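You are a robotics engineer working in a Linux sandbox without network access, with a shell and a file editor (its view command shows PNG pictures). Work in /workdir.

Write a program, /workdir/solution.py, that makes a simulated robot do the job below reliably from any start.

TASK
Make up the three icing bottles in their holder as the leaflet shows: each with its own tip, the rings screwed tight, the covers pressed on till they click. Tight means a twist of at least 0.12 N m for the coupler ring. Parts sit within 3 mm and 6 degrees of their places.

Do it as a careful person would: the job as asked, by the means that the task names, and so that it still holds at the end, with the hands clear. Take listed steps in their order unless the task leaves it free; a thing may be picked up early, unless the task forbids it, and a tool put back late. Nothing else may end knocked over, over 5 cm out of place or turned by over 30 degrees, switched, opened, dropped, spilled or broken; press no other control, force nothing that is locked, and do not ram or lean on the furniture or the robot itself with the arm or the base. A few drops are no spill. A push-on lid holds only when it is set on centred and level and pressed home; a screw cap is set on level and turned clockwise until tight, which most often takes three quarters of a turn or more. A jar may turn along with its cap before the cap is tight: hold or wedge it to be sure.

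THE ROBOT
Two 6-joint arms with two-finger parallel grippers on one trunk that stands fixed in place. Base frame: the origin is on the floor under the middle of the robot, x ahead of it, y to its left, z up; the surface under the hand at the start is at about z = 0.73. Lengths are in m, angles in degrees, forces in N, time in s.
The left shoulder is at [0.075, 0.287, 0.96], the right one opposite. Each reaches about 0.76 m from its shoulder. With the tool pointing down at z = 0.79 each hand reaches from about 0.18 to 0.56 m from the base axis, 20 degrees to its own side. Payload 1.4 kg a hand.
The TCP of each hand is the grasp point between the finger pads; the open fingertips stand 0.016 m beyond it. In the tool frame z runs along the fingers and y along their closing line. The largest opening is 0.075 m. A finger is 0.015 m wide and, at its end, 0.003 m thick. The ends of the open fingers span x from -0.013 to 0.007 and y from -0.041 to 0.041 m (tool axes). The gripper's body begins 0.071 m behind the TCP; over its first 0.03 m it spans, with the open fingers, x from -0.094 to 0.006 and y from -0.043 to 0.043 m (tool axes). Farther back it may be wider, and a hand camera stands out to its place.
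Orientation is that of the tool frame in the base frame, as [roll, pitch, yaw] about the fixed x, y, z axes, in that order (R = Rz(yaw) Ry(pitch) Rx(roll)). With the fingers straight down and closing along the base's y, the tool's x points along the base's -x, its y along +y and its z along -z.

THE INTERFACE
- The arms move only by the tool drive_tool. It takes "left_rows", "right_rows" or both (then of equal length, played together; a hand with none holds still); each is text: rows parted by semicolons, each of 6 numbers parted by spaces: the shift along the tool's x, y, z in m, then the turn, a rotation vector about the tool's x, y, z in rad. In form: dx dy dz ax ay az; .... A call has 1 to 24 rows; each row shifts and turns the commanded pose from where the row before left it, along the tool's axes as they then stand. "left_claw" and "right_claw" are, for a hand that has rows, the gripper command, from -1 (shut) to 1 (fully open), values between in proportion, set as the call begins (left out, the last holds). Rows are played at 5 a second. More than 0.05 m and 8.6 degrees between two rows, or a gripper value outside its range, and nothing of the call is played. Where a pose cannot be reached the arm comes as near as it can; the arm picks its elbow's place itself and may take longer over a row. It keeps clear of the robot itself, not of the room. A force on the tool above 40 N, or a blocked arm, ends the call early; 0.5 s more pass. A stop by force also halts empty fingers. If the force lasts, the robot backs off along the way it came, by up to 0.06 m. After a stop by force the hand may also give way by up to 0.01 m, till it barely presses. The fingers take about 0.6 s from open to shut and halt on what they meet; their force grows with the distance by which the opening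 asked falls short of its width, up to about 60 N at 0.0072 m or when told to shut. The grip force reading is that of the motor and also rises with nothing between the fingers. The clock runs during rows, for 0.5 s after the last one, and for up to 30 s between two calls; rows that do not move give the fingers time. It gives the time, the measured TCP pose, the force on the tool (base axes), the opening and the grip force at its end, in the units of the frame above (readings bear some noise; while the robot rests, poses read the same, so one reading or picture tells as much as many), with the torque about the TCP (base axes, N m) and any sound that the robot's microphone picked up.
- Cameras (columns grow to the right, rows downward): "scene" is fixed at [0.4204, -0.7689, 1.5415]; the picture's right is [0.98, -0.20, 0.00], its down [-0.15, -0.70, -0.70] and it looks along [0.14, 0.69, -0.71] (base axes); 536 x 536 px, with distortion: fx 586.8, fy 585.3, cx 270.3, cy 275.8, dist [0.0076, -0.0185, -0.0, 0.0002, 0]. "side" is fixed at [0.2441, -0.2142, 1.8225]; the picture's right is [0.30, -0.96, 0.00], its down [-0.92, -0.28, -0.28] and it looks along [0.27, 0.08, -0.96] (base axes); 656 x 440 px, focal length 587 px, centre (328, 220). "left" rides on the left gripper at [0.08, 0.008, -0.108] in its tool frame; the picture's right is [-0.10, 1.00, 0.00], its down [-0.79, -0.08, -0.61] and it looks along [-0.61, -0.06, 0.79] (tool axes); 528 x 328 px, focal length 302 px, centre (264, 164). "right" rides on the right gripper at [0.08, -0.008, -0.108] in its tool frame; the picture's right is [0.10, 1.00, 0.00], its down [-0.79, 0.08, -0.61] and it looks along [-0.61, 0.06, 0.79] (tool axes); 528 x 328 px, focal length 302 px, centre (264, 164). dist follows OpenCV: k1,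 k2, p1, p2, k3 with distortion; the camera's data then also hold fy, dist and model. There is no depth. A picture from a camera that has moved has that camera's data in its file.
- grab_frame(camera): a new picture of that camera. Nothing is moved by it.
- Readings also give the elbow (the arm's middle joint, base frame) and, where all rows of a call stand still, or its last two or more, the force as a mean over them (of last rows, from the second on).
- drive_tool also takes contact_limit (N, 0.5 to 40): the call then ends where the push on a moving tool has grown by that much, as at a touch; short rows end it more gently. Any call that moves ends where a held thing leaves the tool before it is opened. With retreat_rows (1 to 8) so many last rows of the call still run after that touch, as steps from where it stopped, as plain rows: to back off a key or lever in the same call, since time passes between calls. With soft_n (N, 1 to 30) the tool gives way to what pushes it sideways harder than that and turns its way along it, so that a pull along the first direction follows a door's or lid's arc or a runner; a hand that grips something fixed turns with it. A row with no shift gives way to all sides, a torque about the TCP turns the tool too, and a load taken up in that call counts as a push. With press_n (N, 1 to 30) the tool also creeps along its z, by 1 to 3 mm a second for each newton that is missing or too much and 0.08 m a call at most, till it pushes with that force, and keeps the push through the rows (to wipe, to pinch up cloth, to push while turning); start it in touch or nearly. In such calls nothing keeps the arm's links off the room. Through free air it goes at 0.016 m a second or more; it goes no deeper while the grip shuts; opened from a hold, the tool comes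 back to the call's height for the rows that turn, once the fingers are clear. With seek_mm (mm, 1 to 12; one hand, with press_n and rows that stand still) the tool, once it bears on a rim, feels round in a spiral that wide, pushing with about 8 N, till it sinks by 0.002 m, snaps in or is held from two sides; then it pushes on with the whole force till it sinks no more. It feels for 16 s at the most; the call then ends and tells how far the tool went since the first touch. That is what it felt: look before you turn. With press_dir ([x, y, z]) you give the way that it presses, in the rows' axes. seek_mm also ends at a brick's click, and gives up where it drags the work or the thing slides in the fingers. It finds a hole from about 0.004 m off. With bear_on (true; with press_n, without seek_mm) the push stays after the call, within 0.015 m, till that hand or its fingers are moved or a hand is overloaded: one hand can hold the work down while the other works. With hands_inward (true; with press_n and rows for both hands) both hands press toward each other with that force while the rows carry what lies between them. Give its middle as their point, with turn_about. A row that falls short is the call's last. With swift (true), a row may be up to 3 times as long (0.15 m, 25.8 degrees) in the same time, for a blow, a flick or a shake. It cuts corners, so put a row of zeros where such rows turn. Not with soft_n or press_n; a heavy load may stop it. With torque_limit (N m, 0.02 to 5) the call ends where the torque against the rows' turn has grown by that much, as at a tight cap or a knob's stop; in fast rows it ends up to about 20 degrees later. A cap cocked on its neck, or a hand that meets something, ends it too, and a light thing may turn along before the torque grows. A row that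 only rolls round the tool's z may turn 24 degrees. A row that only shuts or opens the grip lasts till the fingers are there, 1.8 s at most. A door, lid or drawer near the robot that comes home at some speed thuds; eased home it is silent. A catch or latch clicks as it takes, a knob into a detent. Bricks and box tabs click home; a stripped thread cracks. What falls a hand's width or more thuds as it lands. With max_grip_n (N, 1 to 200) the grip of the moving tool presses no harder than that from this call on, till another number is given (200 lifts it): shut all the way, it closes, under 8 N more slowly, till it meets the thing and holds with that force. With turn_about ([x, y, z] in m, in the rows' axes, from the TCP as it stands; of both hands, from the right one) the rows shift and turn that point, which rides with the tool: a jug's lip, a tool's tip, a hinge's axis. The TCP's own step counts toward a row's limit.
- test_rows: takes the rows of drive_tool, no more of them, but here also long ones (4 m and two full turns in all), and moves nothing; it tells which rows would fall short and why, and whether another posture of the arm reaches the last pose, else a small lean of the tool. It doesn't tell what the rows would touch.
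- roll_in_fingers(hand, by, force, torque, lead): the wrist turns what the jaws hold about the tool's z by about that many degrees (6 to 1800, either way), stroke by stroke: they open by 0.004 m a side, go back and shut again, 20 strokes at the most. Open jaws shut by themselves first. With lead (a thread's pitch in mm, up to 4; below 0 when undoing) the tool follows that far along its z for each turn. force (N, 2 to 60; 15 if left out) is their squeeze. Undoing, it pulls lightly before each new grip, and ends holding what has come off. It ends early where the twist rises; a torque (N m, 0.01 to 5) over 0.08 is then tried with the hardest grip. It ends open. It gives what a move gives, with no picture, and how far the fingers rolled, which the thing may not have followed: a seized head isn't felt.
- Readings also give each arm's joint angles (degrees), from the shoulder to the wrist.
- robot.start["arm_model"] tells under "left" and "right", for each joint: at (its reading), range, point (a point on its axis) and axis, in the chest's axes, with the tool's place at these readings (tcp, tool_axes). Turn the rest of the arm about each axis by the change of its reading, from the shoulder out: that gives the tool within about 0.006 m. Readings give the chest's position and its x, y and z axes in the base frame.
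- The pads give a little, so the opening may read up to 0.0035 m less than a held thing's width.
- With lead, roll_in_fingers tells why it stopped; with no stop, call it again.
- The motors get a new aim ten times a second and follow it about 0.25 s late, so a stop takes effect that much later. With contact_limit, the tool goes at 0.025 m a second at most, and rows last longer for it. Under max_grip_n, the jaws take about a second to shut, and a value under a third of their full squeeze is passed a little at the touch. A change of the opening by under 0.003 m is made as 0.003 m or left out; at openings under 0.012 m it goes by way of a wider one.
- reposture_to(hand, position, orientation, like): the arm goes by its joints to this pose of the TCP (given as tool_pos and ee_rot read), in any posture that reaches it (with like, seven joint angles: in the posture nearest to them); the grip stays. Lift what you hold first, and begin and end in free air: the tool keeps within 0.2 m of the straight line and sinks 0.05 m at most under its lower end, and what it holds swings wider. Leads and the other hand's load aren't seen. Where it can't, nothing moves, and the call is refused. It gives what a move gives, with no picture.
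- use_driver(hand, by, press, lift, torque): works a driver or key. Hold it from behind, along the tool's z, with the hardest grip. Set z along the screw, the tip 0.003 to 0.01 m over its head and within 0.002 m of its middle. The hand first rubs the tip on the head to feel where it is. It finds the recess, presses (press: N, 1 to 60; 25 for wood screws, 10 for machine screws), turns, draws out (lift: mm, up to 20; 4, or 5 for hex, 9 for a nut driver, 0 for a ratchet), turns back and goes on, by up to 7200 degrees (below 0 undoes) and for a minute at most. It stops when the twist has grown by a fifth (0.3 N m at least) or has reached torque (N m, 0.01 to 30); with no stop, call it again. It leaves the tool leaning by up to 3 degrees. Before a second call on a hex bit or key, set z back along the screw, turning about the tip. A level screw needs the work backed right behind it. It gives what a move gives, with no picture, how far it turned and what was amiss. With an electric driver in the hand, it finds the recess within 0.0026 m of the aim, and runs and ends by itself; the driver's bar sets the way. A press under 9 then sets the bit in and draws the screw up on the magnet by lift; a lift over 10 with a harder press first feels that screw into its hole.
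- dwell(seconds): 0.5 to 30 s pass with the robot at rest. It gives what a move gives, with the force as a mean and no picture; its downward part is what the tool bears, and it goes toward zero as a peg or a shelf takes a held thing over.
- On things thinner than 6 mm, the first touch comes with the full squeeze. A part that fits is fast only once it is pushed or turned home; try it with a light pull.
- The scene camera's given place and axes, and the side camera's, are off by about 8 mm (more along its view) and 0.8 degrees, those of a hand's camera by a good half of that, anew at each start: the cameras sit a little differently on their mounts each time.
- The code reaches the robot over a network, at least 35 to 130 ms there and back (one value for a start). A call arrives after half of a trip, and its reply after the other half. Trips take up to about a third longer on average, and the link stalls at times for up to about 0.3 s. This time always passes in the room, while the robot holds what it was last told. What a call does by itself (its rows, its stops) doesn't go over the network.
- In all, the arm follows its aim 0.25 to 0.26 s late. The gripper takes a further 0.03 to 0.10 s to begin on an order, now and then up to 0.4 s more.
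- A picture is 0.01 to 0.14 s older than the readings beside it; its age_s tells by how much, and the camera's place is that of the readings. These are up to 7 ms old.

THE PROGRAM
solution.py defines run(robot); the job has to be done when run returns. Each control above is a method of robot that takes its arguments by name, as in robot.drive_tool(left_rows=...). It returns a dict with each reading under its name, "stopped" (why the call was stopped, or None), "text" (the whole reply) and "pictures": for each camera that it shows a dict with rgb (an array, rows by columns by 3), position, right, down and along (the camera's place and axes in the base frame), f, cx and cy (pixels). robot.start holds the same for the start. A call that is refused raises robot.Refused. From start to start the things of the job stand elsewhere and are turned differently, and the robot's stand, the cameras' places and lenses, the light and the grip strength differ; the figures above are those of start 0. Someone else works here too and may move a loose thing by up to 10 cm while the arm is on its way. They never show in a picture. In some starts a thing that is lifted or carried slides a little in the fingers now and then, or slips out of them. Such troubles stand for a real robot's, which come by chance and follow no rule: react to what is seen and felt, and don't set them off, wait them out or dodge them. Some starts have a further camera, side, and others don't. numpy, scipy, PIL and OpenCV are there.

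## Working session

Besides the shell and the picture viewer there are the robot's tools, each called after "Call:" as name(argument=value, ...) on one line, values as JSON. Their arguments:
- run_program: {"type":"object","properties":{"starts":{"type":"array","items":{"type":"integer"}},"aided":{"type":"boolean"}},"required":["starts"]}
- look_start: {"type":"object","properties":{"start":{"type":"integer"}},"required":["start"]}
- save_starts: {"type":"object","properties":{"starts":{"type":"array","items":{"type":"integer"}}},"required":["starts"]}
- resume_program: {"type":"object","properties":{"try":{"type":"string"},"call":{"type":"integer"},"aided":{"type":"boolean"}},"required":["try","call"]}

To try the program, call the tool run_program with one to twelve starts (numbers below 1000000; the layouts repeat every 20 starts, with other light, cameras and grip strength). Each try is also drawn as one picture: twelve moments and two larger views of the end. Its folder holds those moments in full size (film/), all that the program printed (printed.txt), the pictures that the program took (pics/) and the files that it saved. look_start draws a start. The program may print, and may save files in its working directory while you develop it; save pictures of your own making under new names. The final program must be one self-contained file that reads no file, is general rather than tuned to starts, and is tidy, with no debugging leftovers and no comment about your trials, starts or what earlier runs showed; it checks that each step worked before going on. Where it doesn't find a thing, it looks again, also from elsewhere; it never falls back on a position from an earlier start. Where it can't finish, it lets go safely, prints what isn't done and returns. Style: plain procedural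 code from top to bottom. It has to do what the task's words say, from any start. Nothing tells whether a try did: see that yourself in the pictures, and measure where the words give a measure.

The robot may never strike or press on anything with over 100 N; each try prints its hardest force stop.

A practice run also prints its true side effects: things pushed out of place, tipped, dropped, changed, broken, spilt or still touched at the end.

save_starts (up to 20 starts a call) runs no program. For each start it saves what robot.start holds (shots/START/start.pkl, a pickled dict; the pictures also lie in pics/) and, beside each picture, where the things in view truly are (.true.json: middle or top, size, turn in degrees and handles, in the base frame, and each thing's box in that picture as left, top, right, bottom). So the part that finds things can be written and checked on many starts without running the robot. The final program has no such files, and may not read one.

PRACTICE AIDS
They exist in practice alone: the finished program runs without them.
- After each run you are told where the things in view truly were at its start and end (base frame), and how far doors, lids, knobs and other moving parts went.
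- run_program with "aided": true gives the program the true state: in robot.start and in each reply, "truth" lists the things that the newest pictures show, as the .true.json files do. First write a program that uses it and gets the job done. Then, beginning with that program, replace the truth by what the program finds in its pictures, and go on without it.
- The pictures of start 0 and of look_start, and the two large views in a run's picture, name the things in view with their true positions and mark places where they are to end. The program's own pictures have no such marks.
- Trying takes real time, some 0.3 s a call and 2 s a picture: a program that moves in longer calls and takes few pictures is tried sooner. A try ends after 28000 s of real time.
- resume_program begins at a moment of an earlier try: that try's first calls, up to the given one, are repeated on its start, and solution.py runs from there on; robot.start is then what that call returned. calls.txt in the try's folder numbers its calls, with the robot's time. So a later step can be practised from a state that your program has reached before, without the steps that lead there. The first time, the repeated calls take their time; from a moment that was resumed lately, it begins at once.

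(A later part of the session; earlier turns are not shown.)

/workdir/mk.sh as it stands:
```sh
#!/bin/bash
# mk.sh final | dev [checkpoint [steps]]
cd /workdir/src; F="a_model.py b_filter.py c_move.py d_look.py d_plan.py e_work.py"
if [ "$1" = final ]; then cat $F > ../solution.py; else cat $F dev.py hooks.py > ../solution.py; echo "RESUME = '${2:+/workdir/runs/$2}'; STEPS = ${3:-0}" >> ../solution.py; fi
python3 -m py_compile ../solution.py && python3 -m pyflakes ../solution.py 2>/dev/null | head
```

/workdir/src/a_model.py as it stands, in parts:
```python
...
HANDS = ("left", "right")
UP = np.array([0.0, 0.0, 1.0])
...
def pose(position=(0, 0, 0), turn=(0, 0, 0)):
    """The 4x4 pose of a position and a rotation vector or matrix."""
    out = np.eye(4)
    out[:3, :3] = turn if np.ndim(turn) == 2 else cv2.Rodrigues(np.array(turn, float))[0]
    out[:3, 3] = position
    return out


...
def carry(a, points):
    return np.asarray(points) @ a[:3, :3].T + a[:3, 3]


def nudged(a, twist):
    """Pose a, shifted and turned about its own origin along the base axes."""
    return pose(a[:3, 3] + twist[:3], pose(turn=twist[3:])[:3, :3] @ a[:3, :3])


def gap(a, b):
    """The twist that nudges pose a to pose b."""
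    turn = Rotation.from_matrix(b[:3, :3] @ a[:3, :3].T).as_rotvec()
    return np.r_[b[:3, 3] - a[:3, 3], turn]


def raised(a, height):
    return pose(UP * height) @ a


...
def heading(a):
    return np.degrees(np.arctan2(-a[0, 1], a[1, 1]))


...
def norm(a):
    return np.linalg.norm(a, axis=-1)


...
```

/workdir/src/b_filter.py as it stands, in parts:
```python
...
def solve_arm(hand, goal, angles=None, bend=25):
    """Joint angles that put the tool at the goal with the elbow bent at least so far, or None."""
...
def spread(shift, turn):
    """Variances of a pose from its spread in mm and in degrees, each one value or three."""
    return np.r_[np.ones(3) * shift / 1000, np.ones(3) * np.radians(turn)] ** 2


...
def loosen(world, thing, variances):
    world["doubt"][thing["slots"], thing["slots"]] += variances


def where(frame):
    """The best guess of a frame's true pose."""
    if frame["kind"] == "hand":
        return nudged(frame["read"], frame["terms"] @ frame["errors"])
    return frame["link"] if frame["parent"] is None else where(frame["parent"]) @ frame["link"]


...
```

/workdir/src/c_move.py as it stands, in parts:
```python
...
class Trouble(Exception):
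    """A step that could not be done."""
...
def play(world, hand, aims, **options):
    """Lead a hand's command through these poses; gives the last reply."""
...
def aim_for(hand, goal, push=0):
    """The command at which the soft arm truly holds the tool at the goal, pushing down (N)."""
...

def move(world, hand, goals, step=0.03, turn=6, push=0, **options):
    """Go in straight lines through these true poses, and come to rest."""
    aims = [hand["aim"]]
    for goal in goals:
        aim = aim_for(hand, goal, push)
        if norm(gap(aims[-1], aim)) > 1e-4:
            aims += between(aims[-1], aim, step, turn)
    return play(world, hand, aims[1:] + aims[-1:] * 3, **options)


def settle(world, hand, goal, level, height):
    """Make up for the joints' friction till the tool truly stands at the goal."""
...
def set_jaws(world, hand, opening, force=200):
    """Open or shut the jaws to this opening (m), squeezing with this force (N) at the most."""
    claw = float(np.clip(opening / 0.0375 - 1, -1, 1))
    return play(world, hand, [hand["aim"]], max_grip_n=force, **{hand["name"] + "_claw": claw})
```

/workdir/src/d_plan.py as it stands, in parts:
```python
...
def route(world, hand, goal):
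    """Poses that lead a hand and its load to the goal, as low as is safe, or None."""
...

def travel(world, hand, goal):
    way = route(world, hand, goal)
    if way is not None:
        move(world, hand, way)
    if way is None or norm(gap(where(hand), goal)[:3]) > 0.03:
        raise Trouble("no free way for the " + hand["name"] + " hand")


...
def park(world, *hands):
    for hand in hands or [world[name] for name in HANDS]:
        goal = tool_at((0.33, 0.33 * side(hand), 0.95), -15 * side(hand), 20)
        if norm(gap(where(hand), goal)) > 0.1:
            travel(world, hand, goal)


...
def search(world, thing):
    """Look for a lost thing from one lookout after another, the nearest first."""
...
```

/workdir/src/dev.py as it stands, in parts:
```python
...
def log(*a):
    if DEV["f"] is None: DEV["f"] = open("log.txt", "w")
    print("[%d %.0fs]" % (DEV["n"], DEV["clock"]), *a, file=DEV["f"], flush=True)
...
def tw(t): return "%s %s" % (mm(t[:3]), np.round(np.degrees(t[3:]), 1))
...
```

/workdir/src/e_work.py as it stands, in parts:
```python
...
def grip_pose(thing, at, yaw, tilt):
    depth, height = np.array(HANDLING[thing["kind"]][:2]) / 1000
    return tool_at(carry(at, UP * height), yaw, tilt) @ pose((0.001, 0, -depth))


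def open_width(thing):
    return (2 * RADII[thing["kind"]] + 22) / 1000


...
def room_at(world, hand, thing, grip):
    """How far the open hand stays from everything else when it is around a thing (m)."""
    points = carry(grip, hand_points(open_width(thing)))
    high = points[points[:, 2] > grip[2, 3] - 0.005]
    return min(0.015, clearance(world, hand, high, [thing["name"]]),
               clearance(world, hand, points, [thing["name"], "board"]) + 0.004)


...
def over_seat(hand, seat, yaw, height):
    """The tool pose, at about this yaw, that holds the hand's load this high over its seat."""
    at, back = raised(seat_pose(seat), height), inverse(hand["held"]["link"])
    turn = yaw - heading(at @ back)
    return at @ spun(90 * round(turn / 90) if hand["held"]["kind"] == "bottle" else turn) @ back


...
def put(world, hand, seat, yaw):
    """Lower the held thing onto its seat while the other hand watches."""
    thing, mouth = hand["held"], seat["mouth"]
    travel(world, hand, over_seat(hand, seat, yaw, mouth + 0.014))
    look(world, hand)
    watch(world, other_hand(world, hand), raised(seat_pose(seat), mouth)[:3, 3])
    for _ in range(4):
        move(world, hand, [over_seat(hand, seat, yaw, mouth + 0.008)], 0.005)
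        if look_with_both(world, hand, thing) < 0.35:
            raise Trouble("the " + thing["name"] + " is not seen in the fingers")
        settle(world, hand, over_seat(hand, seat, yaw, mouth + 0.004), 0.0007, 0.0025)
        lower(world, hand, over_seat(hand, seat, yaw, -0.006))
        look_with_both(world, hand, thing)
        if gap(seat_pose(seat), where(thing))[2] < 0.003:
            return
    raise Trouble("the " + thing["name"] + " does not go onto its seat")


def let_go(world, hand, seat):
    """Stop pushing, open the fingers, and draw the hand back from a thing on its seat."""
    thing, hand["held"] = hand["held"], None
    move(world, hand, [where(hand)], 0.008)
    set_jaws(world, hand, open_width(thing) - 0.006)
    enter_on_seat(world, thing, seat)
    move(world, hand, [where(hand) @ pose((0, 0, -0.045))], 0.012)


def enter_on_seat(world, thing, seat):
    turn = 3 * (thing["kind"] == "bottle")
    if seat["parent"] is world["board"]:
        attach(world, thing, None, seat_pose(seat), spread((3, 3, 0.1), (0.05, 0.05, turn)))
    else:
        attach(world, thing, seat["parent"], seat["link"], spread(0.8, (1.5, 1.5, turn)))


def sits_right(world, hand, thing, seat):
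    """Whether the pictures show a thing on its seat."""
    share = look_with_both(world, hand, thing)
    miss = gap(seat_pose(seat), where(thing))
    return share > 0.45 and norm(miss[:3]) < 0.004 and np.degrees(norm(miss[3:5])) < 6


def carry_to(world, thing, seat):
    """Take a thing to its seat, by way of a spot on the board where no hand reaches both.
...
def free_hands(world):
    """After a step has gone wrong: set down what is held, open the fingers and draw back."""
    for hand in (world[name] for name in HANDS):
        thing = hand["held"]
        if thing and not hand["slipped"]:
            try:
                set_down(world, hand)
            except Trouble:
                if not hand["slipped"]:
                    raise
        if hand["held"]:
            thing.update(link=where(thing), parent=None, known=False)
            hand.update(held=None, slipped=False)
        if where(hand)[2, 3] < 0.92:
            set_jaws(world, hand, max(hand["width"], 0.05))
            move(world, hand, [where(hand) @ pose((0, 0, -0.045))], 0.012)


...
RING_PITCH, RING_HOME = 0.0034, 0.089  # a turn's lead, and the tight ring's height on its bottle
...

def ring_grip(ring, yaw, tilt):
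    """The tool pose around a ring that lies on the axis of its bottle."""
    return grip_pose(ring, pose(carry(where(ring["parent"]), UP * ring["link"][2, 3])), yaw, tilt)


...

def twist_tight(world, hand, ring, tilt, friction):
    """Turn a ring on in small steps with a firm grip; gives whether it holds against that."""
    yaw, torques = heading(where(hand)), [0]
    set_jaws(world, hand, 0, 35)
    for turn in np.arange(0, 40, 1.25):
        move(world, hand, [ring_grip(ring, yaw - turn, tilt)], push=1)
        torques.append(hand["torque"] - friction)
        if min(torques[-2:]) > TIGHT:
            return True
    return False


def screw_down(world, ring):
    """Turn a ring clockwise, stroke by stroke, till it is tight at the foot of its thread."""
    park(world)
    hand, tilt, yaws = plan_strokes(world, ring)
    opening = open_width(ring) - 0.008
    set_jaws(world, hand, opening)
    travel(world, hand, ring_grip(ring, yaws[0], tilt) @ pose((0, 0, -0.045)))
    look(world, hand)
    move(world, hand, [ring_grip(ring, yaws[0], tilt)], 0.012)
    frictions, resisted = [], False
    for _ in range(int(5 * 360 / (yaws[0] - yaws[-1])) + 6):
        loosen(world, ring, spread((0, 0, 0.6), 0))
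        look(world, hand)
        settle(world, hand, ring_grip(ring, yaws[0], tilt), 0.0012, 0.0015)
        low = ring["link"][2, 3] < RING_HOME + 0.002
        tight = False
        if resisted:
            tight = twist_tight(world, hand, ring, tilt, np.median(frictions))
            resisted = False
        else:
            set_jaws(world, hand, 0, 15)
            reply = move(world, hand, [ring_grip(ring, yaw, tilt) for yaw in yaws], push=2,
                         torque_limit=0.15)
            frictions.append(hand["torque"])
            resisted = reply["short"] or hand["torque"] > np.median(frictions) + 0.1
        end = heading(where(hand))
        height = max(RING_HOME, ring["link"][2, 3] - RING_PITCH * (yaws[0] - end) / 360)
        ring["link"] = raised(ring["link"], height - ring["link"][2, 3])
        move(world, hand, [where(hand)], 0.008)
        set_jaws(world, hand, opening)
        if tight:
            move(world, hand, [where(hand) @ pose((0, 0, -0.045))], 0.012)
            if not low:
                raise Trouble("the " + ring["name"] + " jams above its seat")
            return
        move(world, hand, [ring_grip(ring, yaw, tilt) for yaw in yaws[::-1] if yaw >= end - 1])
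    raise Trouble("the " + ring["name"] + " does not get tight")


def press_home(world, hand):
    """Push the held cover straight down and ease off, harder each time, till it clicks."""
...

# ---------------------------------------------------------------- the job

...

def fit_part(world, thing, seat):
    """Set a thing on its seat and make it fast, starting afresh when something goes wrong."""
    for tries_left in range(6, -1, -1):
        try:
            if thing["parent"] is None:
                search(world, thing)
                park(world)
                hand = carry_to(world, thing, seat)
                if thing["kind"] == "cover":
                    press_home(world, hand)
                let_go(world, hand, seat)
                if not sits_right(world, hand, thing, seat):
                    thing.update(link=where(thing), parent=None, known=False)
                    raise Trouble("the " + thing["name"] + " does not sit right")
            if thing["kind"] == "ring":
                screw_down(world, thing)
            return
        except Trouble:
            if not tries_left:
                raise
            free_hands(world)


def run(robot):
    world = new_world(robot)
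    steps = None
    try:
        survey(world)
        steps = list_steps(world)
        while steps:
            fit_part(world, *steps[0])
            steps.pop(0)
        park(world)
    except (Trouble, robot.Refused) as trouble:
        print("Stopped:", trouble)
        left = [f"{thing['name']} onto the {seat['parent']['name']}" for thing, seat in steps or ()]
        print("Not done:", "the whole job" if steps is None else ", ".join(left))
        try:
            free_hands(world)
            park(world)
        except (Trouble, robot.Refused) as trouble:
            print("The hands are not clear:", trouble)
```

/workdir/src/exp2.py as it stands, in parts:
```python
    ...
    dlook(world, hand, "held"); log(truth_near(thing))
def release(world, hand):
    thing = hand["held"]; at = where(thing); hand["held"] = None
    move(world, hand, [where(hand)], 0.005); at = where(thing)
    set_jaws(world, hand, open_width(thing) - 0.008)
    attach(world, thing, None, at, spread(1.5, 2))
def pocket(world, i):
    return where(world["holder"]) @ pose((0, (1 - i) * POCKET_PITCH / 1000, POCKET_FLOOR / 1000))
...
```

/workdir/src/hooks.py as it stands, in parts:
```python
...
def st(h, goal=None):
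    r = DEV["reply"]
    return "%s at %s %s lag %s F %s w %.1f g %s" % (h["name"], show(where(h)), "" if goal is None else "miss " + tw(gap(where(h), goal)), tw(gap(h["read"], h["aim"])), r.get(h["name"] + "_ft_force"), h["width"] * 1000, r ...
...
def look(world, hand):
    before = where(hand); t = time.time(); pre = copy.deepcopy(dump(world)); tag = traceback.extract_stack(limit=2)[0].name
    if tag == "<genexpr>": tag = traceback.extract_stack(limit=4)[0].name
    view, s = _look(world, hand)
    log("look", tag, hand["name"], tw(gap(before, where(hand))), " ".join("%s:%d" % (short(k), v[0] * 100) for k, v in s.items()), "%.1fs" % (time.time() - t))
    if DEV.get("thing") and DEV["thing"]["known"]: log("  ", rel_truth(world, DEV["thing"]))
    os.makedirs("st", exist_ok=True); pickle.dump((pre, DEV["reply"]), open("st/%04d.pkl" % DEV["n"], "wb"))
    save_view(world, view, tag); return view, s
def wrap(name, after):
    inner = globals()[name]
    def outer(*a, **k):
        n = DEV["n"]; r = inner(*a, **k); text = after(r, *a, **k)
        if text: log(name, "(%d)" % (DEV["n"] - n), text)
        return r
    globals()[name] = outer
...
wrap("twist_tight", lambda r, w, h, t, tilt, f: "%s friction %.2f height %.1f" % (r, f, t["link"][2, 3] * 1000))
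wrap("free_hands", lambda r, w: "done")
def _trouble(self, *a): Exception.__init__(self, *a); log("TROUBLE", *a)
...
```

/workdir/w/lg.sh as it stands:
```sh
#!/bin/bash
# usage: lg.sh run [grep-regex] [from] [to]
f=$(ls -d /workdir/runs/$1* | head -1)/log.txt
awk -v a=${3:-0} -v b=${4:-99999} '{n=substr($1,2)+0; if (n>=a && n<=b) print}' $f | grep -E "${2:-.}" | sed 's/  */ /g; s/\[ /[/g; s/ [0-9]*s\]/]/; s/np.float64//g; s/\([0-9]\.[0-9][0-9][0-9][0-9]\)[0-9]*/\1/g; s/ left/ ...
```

```bash
cd /workdir && python3 - <<'E'
p='/workdir/src/e_work.py'; s=open(p).read()

old=s[s.index('def ring_grip'):s.index('def twist_tight')]
new='''def stack_grip(thing, yaw, tilt):
    """The tool pose around a ring or cover that lies on the axis of its bottle."""
    return grip_pose(thing, pose(carry(where(thing["parent"]), UP * thing["link"][2, 3])), yaw, tilt)


def plan_strokes(world, thing):
    """The hand, least tilt and falling yaws of a long clockwise stroke around a seated thing."""
    best = (None, 0, [])
    for tilt, name in itertools.product(range(20, 41, 5), HANDS):
        yaws = []
        for yaw in range(90, -91, -5):
            grip = stack_grip(thing, yaw, tilt)
            free = (solve_arm(world[name], raised(grip, 0.01), bend=45) is not None
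                    and room_at(world, world[name], thing, grip) > 0.004)
            yaws = yaws + [yaw] if free else []
            if len(yaws) > len(best[2]):
                best = (world[name], tilt, yaws)
        if len(best[2]) > (16 if thing["kind"] == "ring" else 5):
            break
    if len(best[2]) < 6:
        raise Trouble("no hand can get at the " + thing["name"])
    spare = max(0, len(best[2]) - 21) // 2
    return best[0], best[1], best[2][spare:spare + 21]


def reach_around(world, hand, thing, yaw, tilt):
    """Bring the open fingers around a seated thing."""
    set_jaws(world, hand, open_width(thing) - 0.008)
    for _ in range(2):
        travel(world, hand, stack_grip(thing, yaw, tilt) @ pose((0, 0, -0.045)))
        look(world, hand)
        if norm(gap(where(hand) @ pose((0, 0, 0.045)), stack_grip(thing, yaw, tilt))[:3]) < 0.015:
            break
    move(world, hand, [stack_grip(thing, yaw, tilt)], 0.012)


def line_up(world, hand, thing, yaw, tilt):
    """Centre the open fingers on a seated thing, whose bottle has some play in its pocket."""
    loosen(world, thing["parent"], spread((0.3, 0.3, 0), (0, 0, 2)))
    loosen(world, thing, spread((0, 0, 0.6), 0))
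    look(world, hand)
    settle(world, hand, stack_grip(thing, yaw, tilt), 0.0012, 0.0015)


def release(world, hand, thing):
    """Stop pushing, and open the fingers."""
    move(world, hand, [where(hand)], 0.008)
    set_jaws(world, hand, open_width(thing) - 0.008)


'''
s=s.replace(old,new).replace('ring_grip(','stack_grip(')

old=s[s.index('def screw_down'):s.index('# ---------------------------------------------------------------- the job')]
new='''def screw_down(world, ring):
    """Turn a ring clockwise, stroke by stroke, till it is tight at the foot of its thread."""
    park(world)
    hand, tilt, yaws = plan_strokes(world, ring)
    reach_around(world, hand, ring, yaws[0], tilt)
    frictions, resisted = [], False
    for _ in range(int(5 * 360 / (yaws[0] - yaws[-1])) + 6):
        line_up(world, hand, ring, yaws[0], tilt)
        low = ring["link"][2, 3] < RING_HOME + 0.002
        tight = False
        if resisted:
            tight = twist_tight(world, hand, ring, tilt, np.median(frictions))
            resisted = False
        else:
            set_jaws(world, hand, 0, 15)
            reply = move(world, hand, [stack_grip(ring, yaw, tilt) for yaw in yaws], push=2,
                         torque_limit=0.15)
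            frictions.append(hand["torque"])
            resisted = reply["short"] or hand["torque"] > np.median(frictions) + 0.1
        end = heading(where(hand))
        height = max(RING_HOME, ring["link"][2, 3] - RING_PITCH * (yaws[0] - end) / 360)
        ring["link"] = raised(ring["link"], height - ring["link"][2, 3])
        release(world, hand, ring)
        if tight:
            draw_back(world, hand)
            if not low:
                raise Trouble("the " + ring["name"] + " jams above its seat")
            return
        move(world, hand, [stack_grip(ring, yaw, tilt) for yaw in yaws[::-1] if yaw >= end - 1])
    raise Trouble("the " + ring["name"] + " does not get tight")


def press_home(world, cover):
    """Push a cover straight down and ease off, harder each time, till it clicks."""
    park(world)
    hand, tilt, yaws = plan_strokes(world, cover)
    yaw = yaws[len(yaws) // 2]
    reach_around(world, hand, cover, yaw, tilt)
    line_up(world, hand, cover, yaw, tilt)
    set_jaws(world, hand, 0, 15)
    at, clicks = where(hand), world["clicks"]
    for force in range(12, 37, 4):
        pushes = np.interp(range(24), (0, 11, 15, 23), (2, force, force, 2))
        reply = play(world, hand, [aim_for(hand, at, push) for push in pushes], max_grip_n=force + 10)
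        if world["clicks"] > clicks or reply["short"]:
            break
    release(world, hand, cover)
    draw_back(world, hand)
    if world["clicks"] == clicks:
        raise Trouble("the " + cover["name"] + " does not click")


'''
s=s.replace(old,new)

old=s[s.index('def let_go'):s.index('def enter_on_seat')]
new='''def draw_back(world, hand):
    move(world, hand, [where(hand) @ pose((0, 0, -0.045))], 0.012)


def let_go(world, hand, seat):
    """Leave the held thing on its seat."""
    thing, hand["held"] = hand["held"], None
    release(world, hand, thing)
    enter_on_seat(world, thing, seat)
    draw_back(world, hand)


'''
s=s.replace(old,new)
rel=s[s.index('def release'):s.index('def twist_tight')]
s=s.replace(rel,'').replace('def draw_back',rel+'def draw_back')
s=s.replace('''            set_jaws(world, hand, max(hand["width"], 0.05))
            move(world, hand, [where(hand) @ pose((0, 0, -0.045))], 0.012)''','''            set_jaws(world, hand, max(hand["width"], 0.05))
            draw_back(world, hand)''')

old=s[s.index('def fit_part'):s.index('def run(')]
new='''def fit_part(world, thing, seat):
    """Set a thing on its seat and make it fast, starting afresh when something goes wrong."""
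    clicks = world["clicks"]
    for tries_left in range(6, -1, -1):
        try:
            if thing["parent"] is None:
                search(world, thing)
                park(world)
                hand = carry_to(world, thing, seat)
                let_go(world, hand, seat)
                if not sits_right(world, hand, thing, seat):
                    thing.update(link=where(thing), parent=None, known=False)
                    raise Trouble("the " + thing["name"] + " does not sit right")
            if thing["kind"] == "ring":
                screw_down(world, thing)
            if thing["kind"] == "cover" and world["clicks"] == clicks:
                press_home(world, thing)
            return
        except Trouble:
            if not tries_left:
                raise
            free_hands(world)


'''
s=s.replace(old,new)
s=s.replace('''    travel(world, hand, over_seat(hand, seat, yaw, mouth + 0.014))
    look(world, hand)
''','''    for _ in range(2):
        travel(world, hand, over_seat(hand, seat, yaw, mouth + 0.014))
        look(world, hand)
        if norm(gap(where(hand), over_seat(hand, seat, yaw, mouth + 0.014))[:2]) < 0.015:
            break
''')
open(p,'w').write(s)

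p='/workdir/src/d_plan.py'; s=open(p).read()
s=s.replace('''def travel(world, hand, goal):
    way = route(world, hand, goal)
''','''def travel(world, hand, goal):
    """Go from free air to free air."""
    recall_aim(hand)
    way = route(world, hand, goal)
''')
open(p,'w').write(s)
p='/workdir/src/c_move.py'; s=open(p).read()
s=s.replace('''def move(world''','''def recall_aim(hand):
    """A free arm rests near its command: mend the note of it where a stop has put that off."""
    rest = aim_for(hand, where(hand))
    lag = gap(rest, hand["aim"])
    excess = max(norm(lag[:3]) / 0.01, np.degrees(norm(lag[3:])) / 1.5)
    if excess > 1:
        hand["aim"] = nudged(rest, 0.4 * lag / excess)


def move(world''')
open(p,'w').write(s)
p='/workdir/src/hooks.py'; s=open(p).read()
s=s.replace('wrap("free_hands"','''wrap("play", lambda r, w, h, aims, **k: len(aims) == 24 and "max_grip_n" in k and "press %d clicks %d %s" % (k["max_grip_n"] - 10, w["clicks"], st(h)))
_recall = recall_aim
def recall_aim(h):
    a = h["aim"]; _recall(h)
    if a is not h["aim"]: log("recall", h["name"], tw(gap(a, h["aim"])))
wrap("free_hands"''')
s=s.replace('''    if tag == "<genexpr>"''','''    if tag == "line_up": tag = traceback.extract_stack(limit=3)[0].name
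    if tag == "<genexpr>"''')
open(p,'w').write(s)
E
./mk.sh dev; cat w/dry.py | head -60; python3 w/dry.py 2>&1 | tail -30
```

```text
exec(open('/workdir/w/lib.py').read())
fs=sorted(glob.glob('/workdir/runs/018_start6/st/*.pkl')); world=pickle.load(open(fs[0],'rb'))[0]; add_things(world)
cnt={}
for t in json_truth():
    n=t["name"]; kind=[k for w,k in (("holder","holder"),("board","board"),("icing","bottle"),("piping","tip"),("ring","ring"),("cover","cover")) if w in n][0]; cnt[kind]=cnt.get(kind,0)+1
    name=kind if kind in ("holder","board") else n.split()[0]+" "+kind if kind in("bottle","tip") else "%s %d"%(kind,cnt[kind])
    attach(world,world[name],None,pose([*t["centre"][:2],t["foot_top_z"][0]])@spun(t["yaw"]+90),spread(1,1))
def setp(h,at):
    h["angles"]=solve_arm(h,at); h["read"]=at; h["errors"]=h["errors"]*0
def parkall():
    for n in HANDS: h=world[n]; setp(h,tool_at((0.33,0.33*side(h),0.95),-15*side(h),20)); h["width"]=.05; h["held"]=None
if __name__=="__main__":
  parkall()
  for n in HANDS: print(n,[None if (a:=solve_arm(world[n],lookout(world[n],k),bend=45)) is None else round(a[2]) for k in range(len(LOOKOUTS))])
  for thing,seat in list_steps(world):
    parkall(); t=time.time(); p=plan_carry(world,thing,where(thing),seat); print(thing["name"],seat["parent"]["name"],p and (p[0]["name"],p[1:]),"%.1fs"%(time.time()-t),end=" ")
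    if p:
        h,tilt,a,b=p; h["width"]=open_width(thing); g=grip_pose(thing,where(thing),a,tilt); print(route(world,h,raised(g,.05)) is not None,end=" "); attach(world,thing,h,inverse(g)@where(thing),spread(1,1)); setp(h,raised(g,.015)); h["held"]=thing; h["width"]-=.022
        t=time.time(); w=route(world,h,over_seat(h,seat,b,seat["mouth"]+.014)); print(w and [mm(x[:3,3]) for x in w],"%.1fs"%(time.time()-t))
    enter_on_seat(world,thing,seat); parkall()
    if thing["kind"]=="ring": t=time.time(); p=plan_strokes(world,thing); print("   strokes",p[0]["name"],p[1],p[2][0],p[2][-1],"%.1fs"%(time.time()-t)); thing["link"]=raised(thing["link"],-.01)
left [101, 115, 99, 52, 84, 99, 110, 58]
right [100, 115, 99, 52, 84, 99, 110, 58]
yellow bottle holder ('left', (40, np.float64(14.0), np.float64(0.0))) 0.1s True [array([471.3, 334.8, 893.4]), array([531.2, -47. , 893.4]), array([531.2, -47. , 862.4])] 0.2s
green bottle holder ('left', (25, np.float64(-9.0), np.float64(0.0))) 0.0s True [array([541.1, 235.1, 863.6]), array([531.1,  35. , 863.6]), array([531.1,  35. , 862.6])] 0.1s
pink bottle holder ('left', (20, np.float64(6.000000000000001), np.float64(0.0))) 0.0s True [array([581.1, 334.9, 863.7]), array([531.1, 117. , 863.7]), array([531.1, 117. , 862.7])] 0.1s
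black tip yellow bottle ('right', (25, 10, 20)) 0.5s True [array([ 515.3, -151.2,  894.3]), array([525.6, -49.3, 894.3]), array([525.6, -49.3, 893.8])] 0.2s
silver tip green bottle ('left', (30, -40, -30)) 0.6s True [array([ 429.5, -135.3,  799.6]), array([ 381. , -144.9,  773.6]), array([465.2,  38.9, 893.1]), array([525.2,  38.9, 893.1]), array([525.2,  38.9, 893.1])] 0.3s
gold tip pink bottle ('right', (45, 10, 30)) 1.4s True [array([ 586.6, -151.8,  921.2]), array([522.8, 111.7, 921.2]), array([522.8, 111.7, 890.7])] 0.2s
ring 3 yellow bottle ('right', (25, 10, 20)) 0.5s True [array([ 590.3, -221.2,  907.8]), array([525.6, -49.3, 922.8]), array([525.6, -49.3, 922.8])] 0.3s
   strokes right 25 75 -20 0.7s
ring 2 green bottle ('right', (35, 10, 20)) 1.0s True [array([ 513.3, -221.5,  921.4]), array([523.7,  32. , 921.4]), array([523.7,  32. , 921.4])] 0.3s
   strokes left 25 10 -70 0.5s
ring 1 pink bottle ('left', (45, -50, -20)) 1.3s True [array([ 426.5, -195.6,  790.9]), array([ 380.2, -211.9,  769.7]), array([462. , 120.6, 919.7]), array([522. , 120.6, 919.7]), array([522. , 120.6, 919.7])] 0.3s
   strokes left 20 30 -70 0.1s
cover 3 yellow bottle ('right', (25, 0, 20)) 0.5s True [array([ 590.2, -285. ,  908.3]), array([525.6, -49.3, 923.3]), array([525.6, -49.3, 923.3])] 0.4s
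cover 2 green bottle ('right', (35, 0, 30)) 1.0s True [array([ 513.2, -285. ,  936.9]), array([524.3,  30.6, 936.9]), array([524.3,  30.6, 921.9])] 0.5s
cover 1 pink bottle ('right', (45, 0, 40)) 1.2s True [array([ 436.4, -285. ,  935.2]), array([523.9, 110.2, 935.2]), array([523.9, 110.2, 920.2])] 0.5s
```

Call:
run_program(starts=[1,2,4,5,6,7,8,9], aided=true)

```text
start 1: the program ran to its end; ended at 1642 s after 1008 calls; force stops 0; side effects: none; picture: runs/023_start1/film.png
truly, at the start (base frame, m): marble bottle holder middle [0.532, 0.035, 0.761], turned -90.0 degrees; pink icing bottle middle [0.582, 0.335, 0.793], turned -84.0 degrees; gold piping tip middle [0.597, -0.15, 0.759], turned -90.0 degrees; green icing bottle middle [0.542, 0.235, 0.793], turned -99.0 degrees; silver piping tip middle [0.447, -0.15, 0.759], turned -90.0 degrees; yellow icing bottle middle [0.472, 0.335, 0.793], turned -76.0 degrees; black piping tip middle [0.522, -0.15, 0.759], turned -90.0 degrees; coupler ring middle [0.447, -0.22, 0.746], turned 180.0 degrees; tip cover middle [0.447, -0.285, 0.748], turned 180.0 degrees; coupler ring middle [0.522, -0.22, 0.746], turned 180.0 degrees; tip cover middle [0.522, -0.285, 0.748], turned 180.0 degrees; coupler ring middle [0.597, -0.22, 0.746], turned 180.0 degrees; tip cover middle [0.597, -0.285, 0.748], turned 180.0 degrees; bottle board middle [0.522, 0.035, 0.734], turned -90.0 degrees
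truly, at the end (base frame, m): marble bottle holder middle [0.532, 0.035, 0.761], turned -90.0 degrees; pink icing bottle middle [0.532, 0.116, 0.802], turned -93.0 degrees; gold piping tip middle [0.532, 0.116, 0.868], turned -71.0 degrees; green icing bottle middle [0.531, 0.036, 0.802], turned -91.0 degrees; silver piping tip middle [0.53, 0.036, 0.868], turned -77.0 degrees; yellow icing bottle middle [0.532, -0.047, 0.802], turned -95.0 degrees; black piping tip middle [0.532, -0.048, 0.868], turned -82.0 degrees; coupler ring middle [0.532, 0.116, 0.844], turned -170.0 degrees; tip cover middle [0.532, 0.116, 0.885], turned -139.0 degrees; coupler ring middle [0.531, 0.036, 0.844], turned -170.0 degrees; tip cover middle [0.53, 0.036, 0.885], turned -146.0 degrees; coupler ring middle [0.532, -0.047, 0.844], turned -173.0 degrees; tip cover middle [0.532, -0.048, 0.885], turned -160.0 degrees; bottle board middle [0.522, 0.035, 0.734], turned -90.0 degrees

start 2: the program ran to its end; ended at 1687 s after 1010 calls; force stops 0; side effects: none; picture: runs/023_start2/film.png
truly, at the start (base frame, m): marble bottle holder middle [0.532, 0.035, 0.761], turned -90.0 degrees; pink icing bottle middle [0.582, 0.335, 0.793], turned -84.0 degrees; gold piping tip middle [0.597, -0.15, 0.759], turned -90.0 degrees; green icing bottle middle [0.542, 0.235, 0.793], turned -99.0 degrees; silver piping tip middle [0.447, -0.15, 0.759], turned -90.0 degrees; yellow icing bottle middle [0.472, 0.335, 0.793], turned -76.0 degrees; black piping tip middle [0.522, -0.15, 0.759], turned -90.0 degrees; coupler ring middle [0.447, -0.22, 0.746], turned 180.0 degrees; tip cover middle [0.447, -0.285, 0.748], turned 180.0 degrees; coupler ring middle [0.522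, -0.22, 0.746], turned 180.0 degrees; tip cover middle [0.522, -0.285, 0.748], turned 180.0 degrees; coupler ring middle [0.597, -0.22, 0.746], turned 180.0 degrees; tip cover middle [0.597, -0.285, 0.748], turned 180.0 degrees; bottle board middle [0.522, 0.035, 0.734], turned -90.0 degrees
truly, at the end (base frame, m): marble bottle holder middle [0.532, 0.035, 0.761], turned -90.0 degrees; pink icing bottle middle [0.532, 0.117, 0.802], turned -94.0 degrees; gold piping tip middle [0.532, 0.118, 0.868], turned -85.0 degrees; green icing bottle middle [0.531, 0.035, 0.802], turned -92.0 degrees; silver piping tip middle [0.531, 0.035, 0.868], turned -115.0 degrees; yellow icing bottle middle [0.532, -0.047, 0.802], turned -93.0 degrees; black piping tip middle [0.532, -0.047, 0.868], turned -93.0 degrees; coupler ring middle [0.532, 0.117, 0.844], turned -153.0 degrees; tip cover middle [0.532, 0.118, 0.885], turned -135.0 degrees; coupler ring middle [0.531, 0.035, 0.844], turned -173.0 degrees; tip cover middle [0.531, 0.035, 0.885], turned -149.0 degrees; coupler ring middle [0.532, -0.047, 0.844], turned -163.0 degrees; tip cover middle [0.532, -0.047, 0.885], turned -167.0 degrees; bottle board middle [0.522, 0.035, 0.734], turned -90.0 degrees

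start 4: the program ran to its end; ended at 1546 s after 923 calls; force stops 0; side effects: none; picture: runs/023_start4/film.png
truly, at the start (base frame, m): marble bottle holder middle [0.532, 0.035, 0.761], turned -90.0 degrees; pink icing bottle middle [0.582, 0.335, 0.793], turned -84.0 degrees; gold piping tip middle [0.597, -0.15, 0.759], turned -90.0 degrees; green icing bottle middle [0.542, 0.235, 0.793], turned -99.0 degrees; silver piping tip middle [0.447, -0.15, 0.759], turned -90.0 degrees; yellow icing bottle middle [0.472, 0.335, 0.793], turned -76.0 degrees; black piping tip middle [0.522, -0.15, 0.759], turned -90.0 degrees; coupler ring middle [0.447, -0.22, 0.746], turned 180.0 degrees; tip cover middle [0.447, -0.285, 0.748], turned 180.0 degrees; coupler ring middle [0.522, -0.22, 0.746], turned 180.0 degrees; tip cover middle [0.522, -0.285, 0.748], turned 180.0 degrees; coupler ring middle [0.597, -0.22, 0.746], turned 180.0 degrees; tip cover middle [0.597, -0.285, 0.748], turned 180.0 degrees; bottle board middle [0.522, 0.035, 0.734], turned -90.0 degrees
truly, at the end (base frame, m): marble bottle holder middle [0.532, 0.035, 0.761], turned -90.0 degrees; pink icing bottle middle [0.533, 0.117, 0.802], turned -94.0 degrees; gold piping tip middle [0.532, 0.117, 0.868], turned -90.0 degrees; green icing bottle middle [0.532, 0.035, 0.802], turned -95.0 degrees; silver piping tip middle [0.532, 0.035, 0.868], turned -88.0 degrees; yellow icing bottle middle [0.532, -0.047, 0.802], turned -95.0 degrees; black piping tip middle [0.532, -0.047, 0.868], turned -91.0 degrees; coupler ring middle [0.533, 0.117, 0.844], turned -155.0 degrees; tip cover middle [0.447, -0.285, 0.748], turned 180.0 degrees; coupler ring middle [0.532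, 0.035, 0.844], turned -173.0 degrees; tip cover middle [0.522, -0.285, 0.748], turned 180.0 degrees; coupler ring middle [0.532, -0.047, 0.844], turned -168.0 degrees; tip cover middle [0.597, -0.285, 0.748], turned 180.0 degrees; bottle board middle [0.522, 0.035, 0.734], turned -90.0 degrees
Stopped: no free way for the left hand
Not done: cover 3 onto the yellow bottle, cover 2 onto the green bottle, cover 1 onto the pink bottle
The hands are not clear: no free way for the left hand

start 5: the program ran to its end; ended at 1679 s after 978 calls; force stops 0; side effects: none; picture: runs/023_start5/film.png
truly, at the start (base frame, m): marble bottle holder middle [0.532, 0.035, 0.761], turned -90.0 degrees; pink icing bottle middle [0.582, 0.335, 0.793], turned -84.0 degrees; gold piping tip middle [0.597, -0.15, 0.759], turned -90.0 degrees; green icing bottle middle [0.542, 0.235, 0.793], turned -99.0 degrees; silver piping tip middle [0.447, -0.15, 0.759], turned -90.0 degrees; yellow icing bottle middle [0.472, 0.335, 0.793], turned -76.0 degrees; black piping tip middle [0.522, -0.15, 0.759], turned -90.0 degrees; coupler ring middle [0.447, -0.22, 0.746], turned 180.0 degrees; tip cover middle [0.447, -0.285, 0.748], turned 180.0 degrees; coupler ring middle [0.522, -0.22, 0.746], turned 180.0 degrees; tip cover middle [0.522, -0.285, 0.748], turned 180.0 degrees; coupler ring middle [0.597, -0.22, 0.746], turned 180.0 degrees; tip cover middle [0.597, -0.285, 0.748], turned 180.0 degrees; bottle board middle [0.522, 0.035, 0.734], turned -90.0 degrees
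truly, at the end (base frame, m): marble bottle holder middle [0.533, 0.035, 0.761], turned -90.0 degrees; pink icing bottle middle [0.533, 0.117, 0.802], turned -94.0 degrees; gold piping tip middle [0.532, 0.117, 0.868], turned -82.0 degrees; green icing bottle middle [0.532, 0.035, 0.802], turned -94.0 degrees; silver piping tip middle [0.532, 0.035, 0.868], turned -94.0 degrees; yellow icing bottle middle [0.532, -0.047, 0.802], turned -94.0 degrees; black piping tip middle [0.532, -0.048, 0.868], turned -89.0 degrees; coupler ring middle [0.533, 0.117, 0.844], turned -154.0 degrees; tip cover middle [0.532, 0.117, 0.885], turned -138.0 degrees; coupler ring middle [0.532, 0.035, 0.844], turned -174.0 degrees; tip cover middle [0.532, 0.035, 0.885], turned -149.0 degrees; coupler ring middle [0.532, -0.047, 0.844], turned -175.0 degrees; tip cover middle [0.532, -0.048, 0.885], turned -151.0 degrees; bottle board middle [0.522, 0.035, 0.734], turned -90.0 degrees

start 6: the program ran to its end; ended at 1553 s after 966 calls; force stops 0; side effects: none; picture: runs/023_start6/film.png
truly, at the start (base frame, m): marble bottle holder middle [0.532, 0.035, 0.761], turned -90.0 degrees; pink icing bottle middle [0.582, 0.335, 0.793], turned -84.0 degrees; gold piping tip middle [0.597, -0.15, 0.759], turned -90.0 degrees; green icing bottle middle [0.542, 0.235, 0.793], turned -99.0 degrees; silver piping tip middle [0.447, -0.15, 0.759], turned -90.0 degrees; yellow icing bottle middle [0.472, 0.335, 0.793], turned -76.0 degrees; black piping tip middle [0.522, -0.15, 0.759], turned -90.0 degrees; coupler ring middle [0.447, -0.22, 0.746], turned 180.0 degrees; tip cover middle [0.447, -0.285, 0.748], turned 180.0 degrees; coupler ring middle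 [0.522, -0.22, 0.746], turned 180.0 degrees; tip cover middle [0.522, -0.285, 0.748], turned 180.0 degrees; coupler ring middle [0.597, -0.22, 0.746], turned 180.0 degrees; tip cover middle [0.597, -0.285, 0.748], turned 180.0 degrees
truly, at the end (base frame, m): marble bottle holder middle [0.532, 0.035, 0.761], turned -90.0 degrees; pink icing bottle middle [0.531, 0.118, 0.802], turned -90.0 degrees; gold piping tip middle [0.531, 0.118, 0.868], turned -66.0 degrees; green icing bottle middle [0.532, 0.035, 0.802], turned -94.0 degrees; silver piping tip middle [0.532, 0.035, 0.868], turned -85.0 degrees; yellow icing bottle middle [0.532, -0.047, 0.802], turned -94.0 degrees; black piping tip middle [0.531, -0.047, 0.868], turned -84.0 degrees; coupler ring middle [0.531, 0.118, 0.844], turned -149.0 degrees; tip cover middle [0.531, 0.118, 0.885], turned -139.0 degrees; coupler ring middle [0.532, 0.035, 0.844], turned -166.0 degrees; tip cover middle [0.532, 0.035, 0.885], turned -147.0 degrees; coupler ring middle [0.532, -0.047, 0.844], turned -173.0 degrees; tip cover middle [0.531, -0.047, 0.885], turned -171.0 degrees; bottle board middle [0.522, 0.035, 0.734], turned -90.0 degrees

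start 7: the program ran to its end; ended at 1741 s after 1113 calls; force stops 0; side effects: none; picture: runs/023_start7/film.png
truly, at the start (base frame, m): marble bottle holder middle [0.532, 0.035, 0.761], turned -90.0 degrees; pink icing bottle middle [0.582, 0.335, 0.793], turned -84.0 degrees; gold piping tip middle [0.597, -0.15, 0.759], turned -90.0 degrees; green icing bottle middle [0.542, 0.235, 0.793], turned -99.0 degrees; silver piping tip middle [0.447, -0.15, 0.759], turned -90.0 degrees; yellow icing bottle middle [0.472, 0.335, 0.793], turned -76.0 degrees; black piping tip middle [0.522, -0.15, 0.759], turned -90.0 degrees; coupler ring middle [0.447, -0.22, 0.746], turned 180.0 degrees; tip cover middle [0.447, -0.285, 0.748], turned 180.0 degrees; coupler ring middle [0.522, -0.22, 0.746], turned 180.0 degrees; tip cover middle [0.522, -0.285, 0.748], turned 180.0 degrees; coupler ring middle [0.597, -0.22, 0.746], turned 180.0 degrees; tip cover middle [0.597, -0.285, 0.748], turned 180.0 degrees; bottle board middle [0.522, 0.035, 0.734], turned -90.0 degrees
truly, at the end (base frame, m): marble bottle holder middle [0.532, 0.034, 0.761], turned -90.0 degrees; pink icing bottle middle [0.533, 0.117, 0.802], turned -91.0 degrees; gold piping tip middle [0.532, 0.116, 0.868], turned -110.0 degrees; green icing bottle middle [0.532, 0.034, 0.802], turned -95.0 degrees; silver piping tip middle [0.532, 0.034, 0.868], turned -84.0 degrees; yellow icing bottle middle [0.532, -0.048, 0.802], turned -91.0 degrees; black piping tip middle [0.532, -0.048, 0.868], turned -88.0 degrees; coupler ring middle [0.533, 0.117, 0.844], turned -158.0 degrees; tip cover middle [0.532, 0.116, 0.885], turned -137.0 degrees; coupler ring middle [0.532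, 0.034, 0.844], turned -178.0 degrees; tip cover middle [0.532, 0.034, 0.885], turned -146.0 degrees; coupler ring middle [0.532, -0.048, 0.844], turned -159.0 degrees; tip cover middle [0.532, -0.048, 0.885], turned -160.0 degrees; bottle board middle [0.522, 0.035, 0.734], turned -90.0 degrees

start 8: the program ran to its end; ended at 1756 s after 1096 calls; force stops 0; side effects: none; picture: runs/023_start8/film.png
truly, at the start (base frame, m): marble bottle holder middle [0.532, 0.035, 0.761], turned -90.0 degrees; pink icing bottle middle [0.582, 0.335, 0.793], turned -84.0 degrees; gold piping tip middle [0.597, -0.15, 0.759], turned -90.0 degrees; green icing bottle middle [0.542, 0.235, 0.793], turned -99.0 degrees; silver piping tip middle [0.447, -0.15, 0.759], turned -90.0 degrees; yellow icing bottle middle [0.472, 0.335, 0.793], turned -76.0 degrees; black piping tip middle [0.522, -0.15, 0.759], turned -90.0 degrees; coupler ring middle [0.447, -0.22, 0.746], turned 180.0 degrees; tip cover middle [0.447, -0.285, 0.748], turned 180.0 degrees; coupler ring middle [0.522, -0.22, 0.746], turned 180.0 degrees; tip cover middle [0.522, -0.285, 0.748], turned 180.0 degrees; coupler ring middle [0.597, -0.22, 0.746], turned 180.0 degrees; tip cover middle [0.597, -0.285, 0.748], turned 180.0 degrees; bottle board middle [0.522, 0.035, 0.734], turned -90.0 degrees
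truly, at the end (base frame, m): marble bottle holder middle [0.533, 0.035, 0.761], turned -90.0 degrees; pink icing bottle middle [0.534, 0.117, 0.802], turned -91.0 degrees; gold piping tip middle [0.534, 0.118, 0.868], turned -116.0 degrees; green icing bottle middle [0.533, 0.035, 0.802], turned -92.0 degrees; silver piping tip middle [0.533, 0.035, 0.868], turned -57.0 degrees; yellow icing bottle middle [0.532, -0.047, 0.802], turned -94.0 degrees; black piping tip middle [0.532, -0.048, 0.868], turned -91.0 degrees; coupler ring middle [0.534, 0.117, 0.844], turned -168.0 degrees; tip cover middle [0.534, 0.118, 0.885], turned -141.0 degrees; coupler ring middle [0.533, 0.035, 0.844], turned -170.0 degrees; tip cover middle [0.533, 0.035, 0.885], turned -149.0 degrees; coupler ring middle [0.532, -0.047, 0.844], turned -173.0 degrees; tip cover middle [0.532, -0.048, 0.885], turned -161.0 degrees; bottle board middle [0.522, 0.035, 0.734], turned -90.0 degrees

start 9: the program ran to its end; ended at 1710 s after 1034 calls; force stops 0; side effects: none; picture: runs/023_start9/film.png
truly, at the start (base frame, m): marble bottle holder middle [0.532, 0.035, 0.761], turned -90.0 degrees; pink icing bottle middle [0.582, 0.335, 0.793], turned -84.0 degrees; gold piping tip middle [0.597, -0.15, 0.759], turned -90.0 degrees; green icing bottle middle [0.542, 0.235, 0.793], turned -99.0 degrees; silver piping tip middle [0.447, -0.15, 0.759], turned -90.0 degrees; yellow icing bottle middle [0.472, 0.335, 0.793], turned -76.0 degrees; black piping tip middle [0.522, -0.15, 0.759], turned -90.0 degrees; coupler ring middle [0.447, -0.22, 0.746], turned 180.0 degrees; tip cover middle [0.447, -0.285, 0.748], turned 180.0 degrees; coupler ring middle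 [0.522, -0.22, 0.746], turned 180.0 degrees; tip cover middle [0.522, -0.285, 0.748], turned 180.0 degrees; coupler ring middle [0.597, -0.22, 0.746], turned 180.0 degrees; tip cover middle [0.597, -0.285, 0.748], turned 180.0 degrees; bottle board middle [0.522, 0.035, 0.734], turned -90.0 degrees
truly, at the end (base frame, m): marble bottle holder middle [0.532, 0.035, 0.761], turned -90.0 degrees; pink icing bottle middle [0.532, 0.116, 0.802], turned -94.0 degrees; gold piping tip middle [0.532, 0.116, 0.868], turned -113.0 degrees; green icing bottle middle [0.532, 0.035, 0.802], turned -94.0 degrees; silver piping tip middle [0.532, 0.034, 0.868], turned -82.0 degrees; yellow icing bottle middle [0.531, -0.047, 0.802], turned -95.0 degrees; black piping tip middle [0.531, -0.047, 0.868], turned -88.0 degrees; coupler ring middle [0.532, 0.116, 0.844], turned -168.0 degrees; tip cover middle [0.532, 0.116, 0.885], turned -136.0 degrees; coupler ring middle [0.532, 0.035, 0.844], turned -161.0 degrees; tip cover middle [0.532, 0.034, 0.885], turned -164.0 degrees; coupler ring middle [0.531, -0.047, 0.844], turned -174.0 degrees; tip cover middle [0.531, -0.047, 0.885], turned -162.0 degrees; bottle board middle [0.522, 0.035, 0.734], turned -90.0 degrees
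```

```bash
cd /workdir; for d in runs/023_*; do echo "$d $(ls -l --time-style=full-iso $d | awk '$9=="solution.py"||$9=="log.txt"{printf "%s ", substr($7,1,8)}') $(cat $d/printed.txt | tr '\n' ' ' | cut -c1-200)"; W=150 w/lg.sh $(basename $d) 'TROUBLE|REPLY|END' | grep -v "heard: snap'\]"; done
```

```text
runs/023_start1 20:02:56 19:15:51  
[638] TROUBLE no free way for the L hand
[671] TROUBLE the ring 1 is not where it was
[1008] END
runs/023_start2 20:05:10 19:15:49  
[170] TROUBLE no free way for the L hand
[1010] END
runs/023_start4 20:01:05 19:15:51  Stopped: no free way for the left hand Not done: cover 3 onto the yellow bottle, cover 2 onto the green bottle, cover 1 onto the pink bottle The hands are not clear: no free way for the left hand 
[289] TROUBLE the silver tip does not go onto its seat
[577] REPLY drive_tool stopped in row 16 (right hand): the torque grew by the amount asked; the commanded pose is now the measured one ['stopped in ro
[921] TROUBLE no free way for the L hand
[923] TROUBLE no free way for the L hand
[923] TROUBLE no free way for the L hand
[923] TROUBLE no free way for the L hand
[923] TROUBLE no free way for the L hand
[923] TROUBLE no free way for the L hand
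[923] TROUBLE no free way for the L hand
[923] TROUBLE no free way for the L hand
[923] END
runs/023_start5 20:04:13 19:15:31  
[631] REPLY drive_tool stopped in row 13 (left hand): the torque grew by the amount asked; the commanded pose is now the measured one ['stopped in row
[978] END
runs/023_start6 19:59:48 19:15:47  
[966] END
runs/023_start7 20:04:43 19:15:32  
[335] TROUBLE the gold tip does not go onto its seat
[1113] END
runs/023_start8 20:05:48 19:15:30  
[274] TROUBLE no free way for the R hand
[732] TROUBLE no free way for the L hand
[906] REPLY drive_tool stopped in row 22 (left hand): the torque grew by the amount asked; the commanded pose is now the measured one ['stopped in row
[1096] END
runs/023_start9 20:03:12 19:15:32  
[669] TROUBLE no free way for the L hand
[697] TROUBLE the ring 2 is not where it was
[1034] END
```

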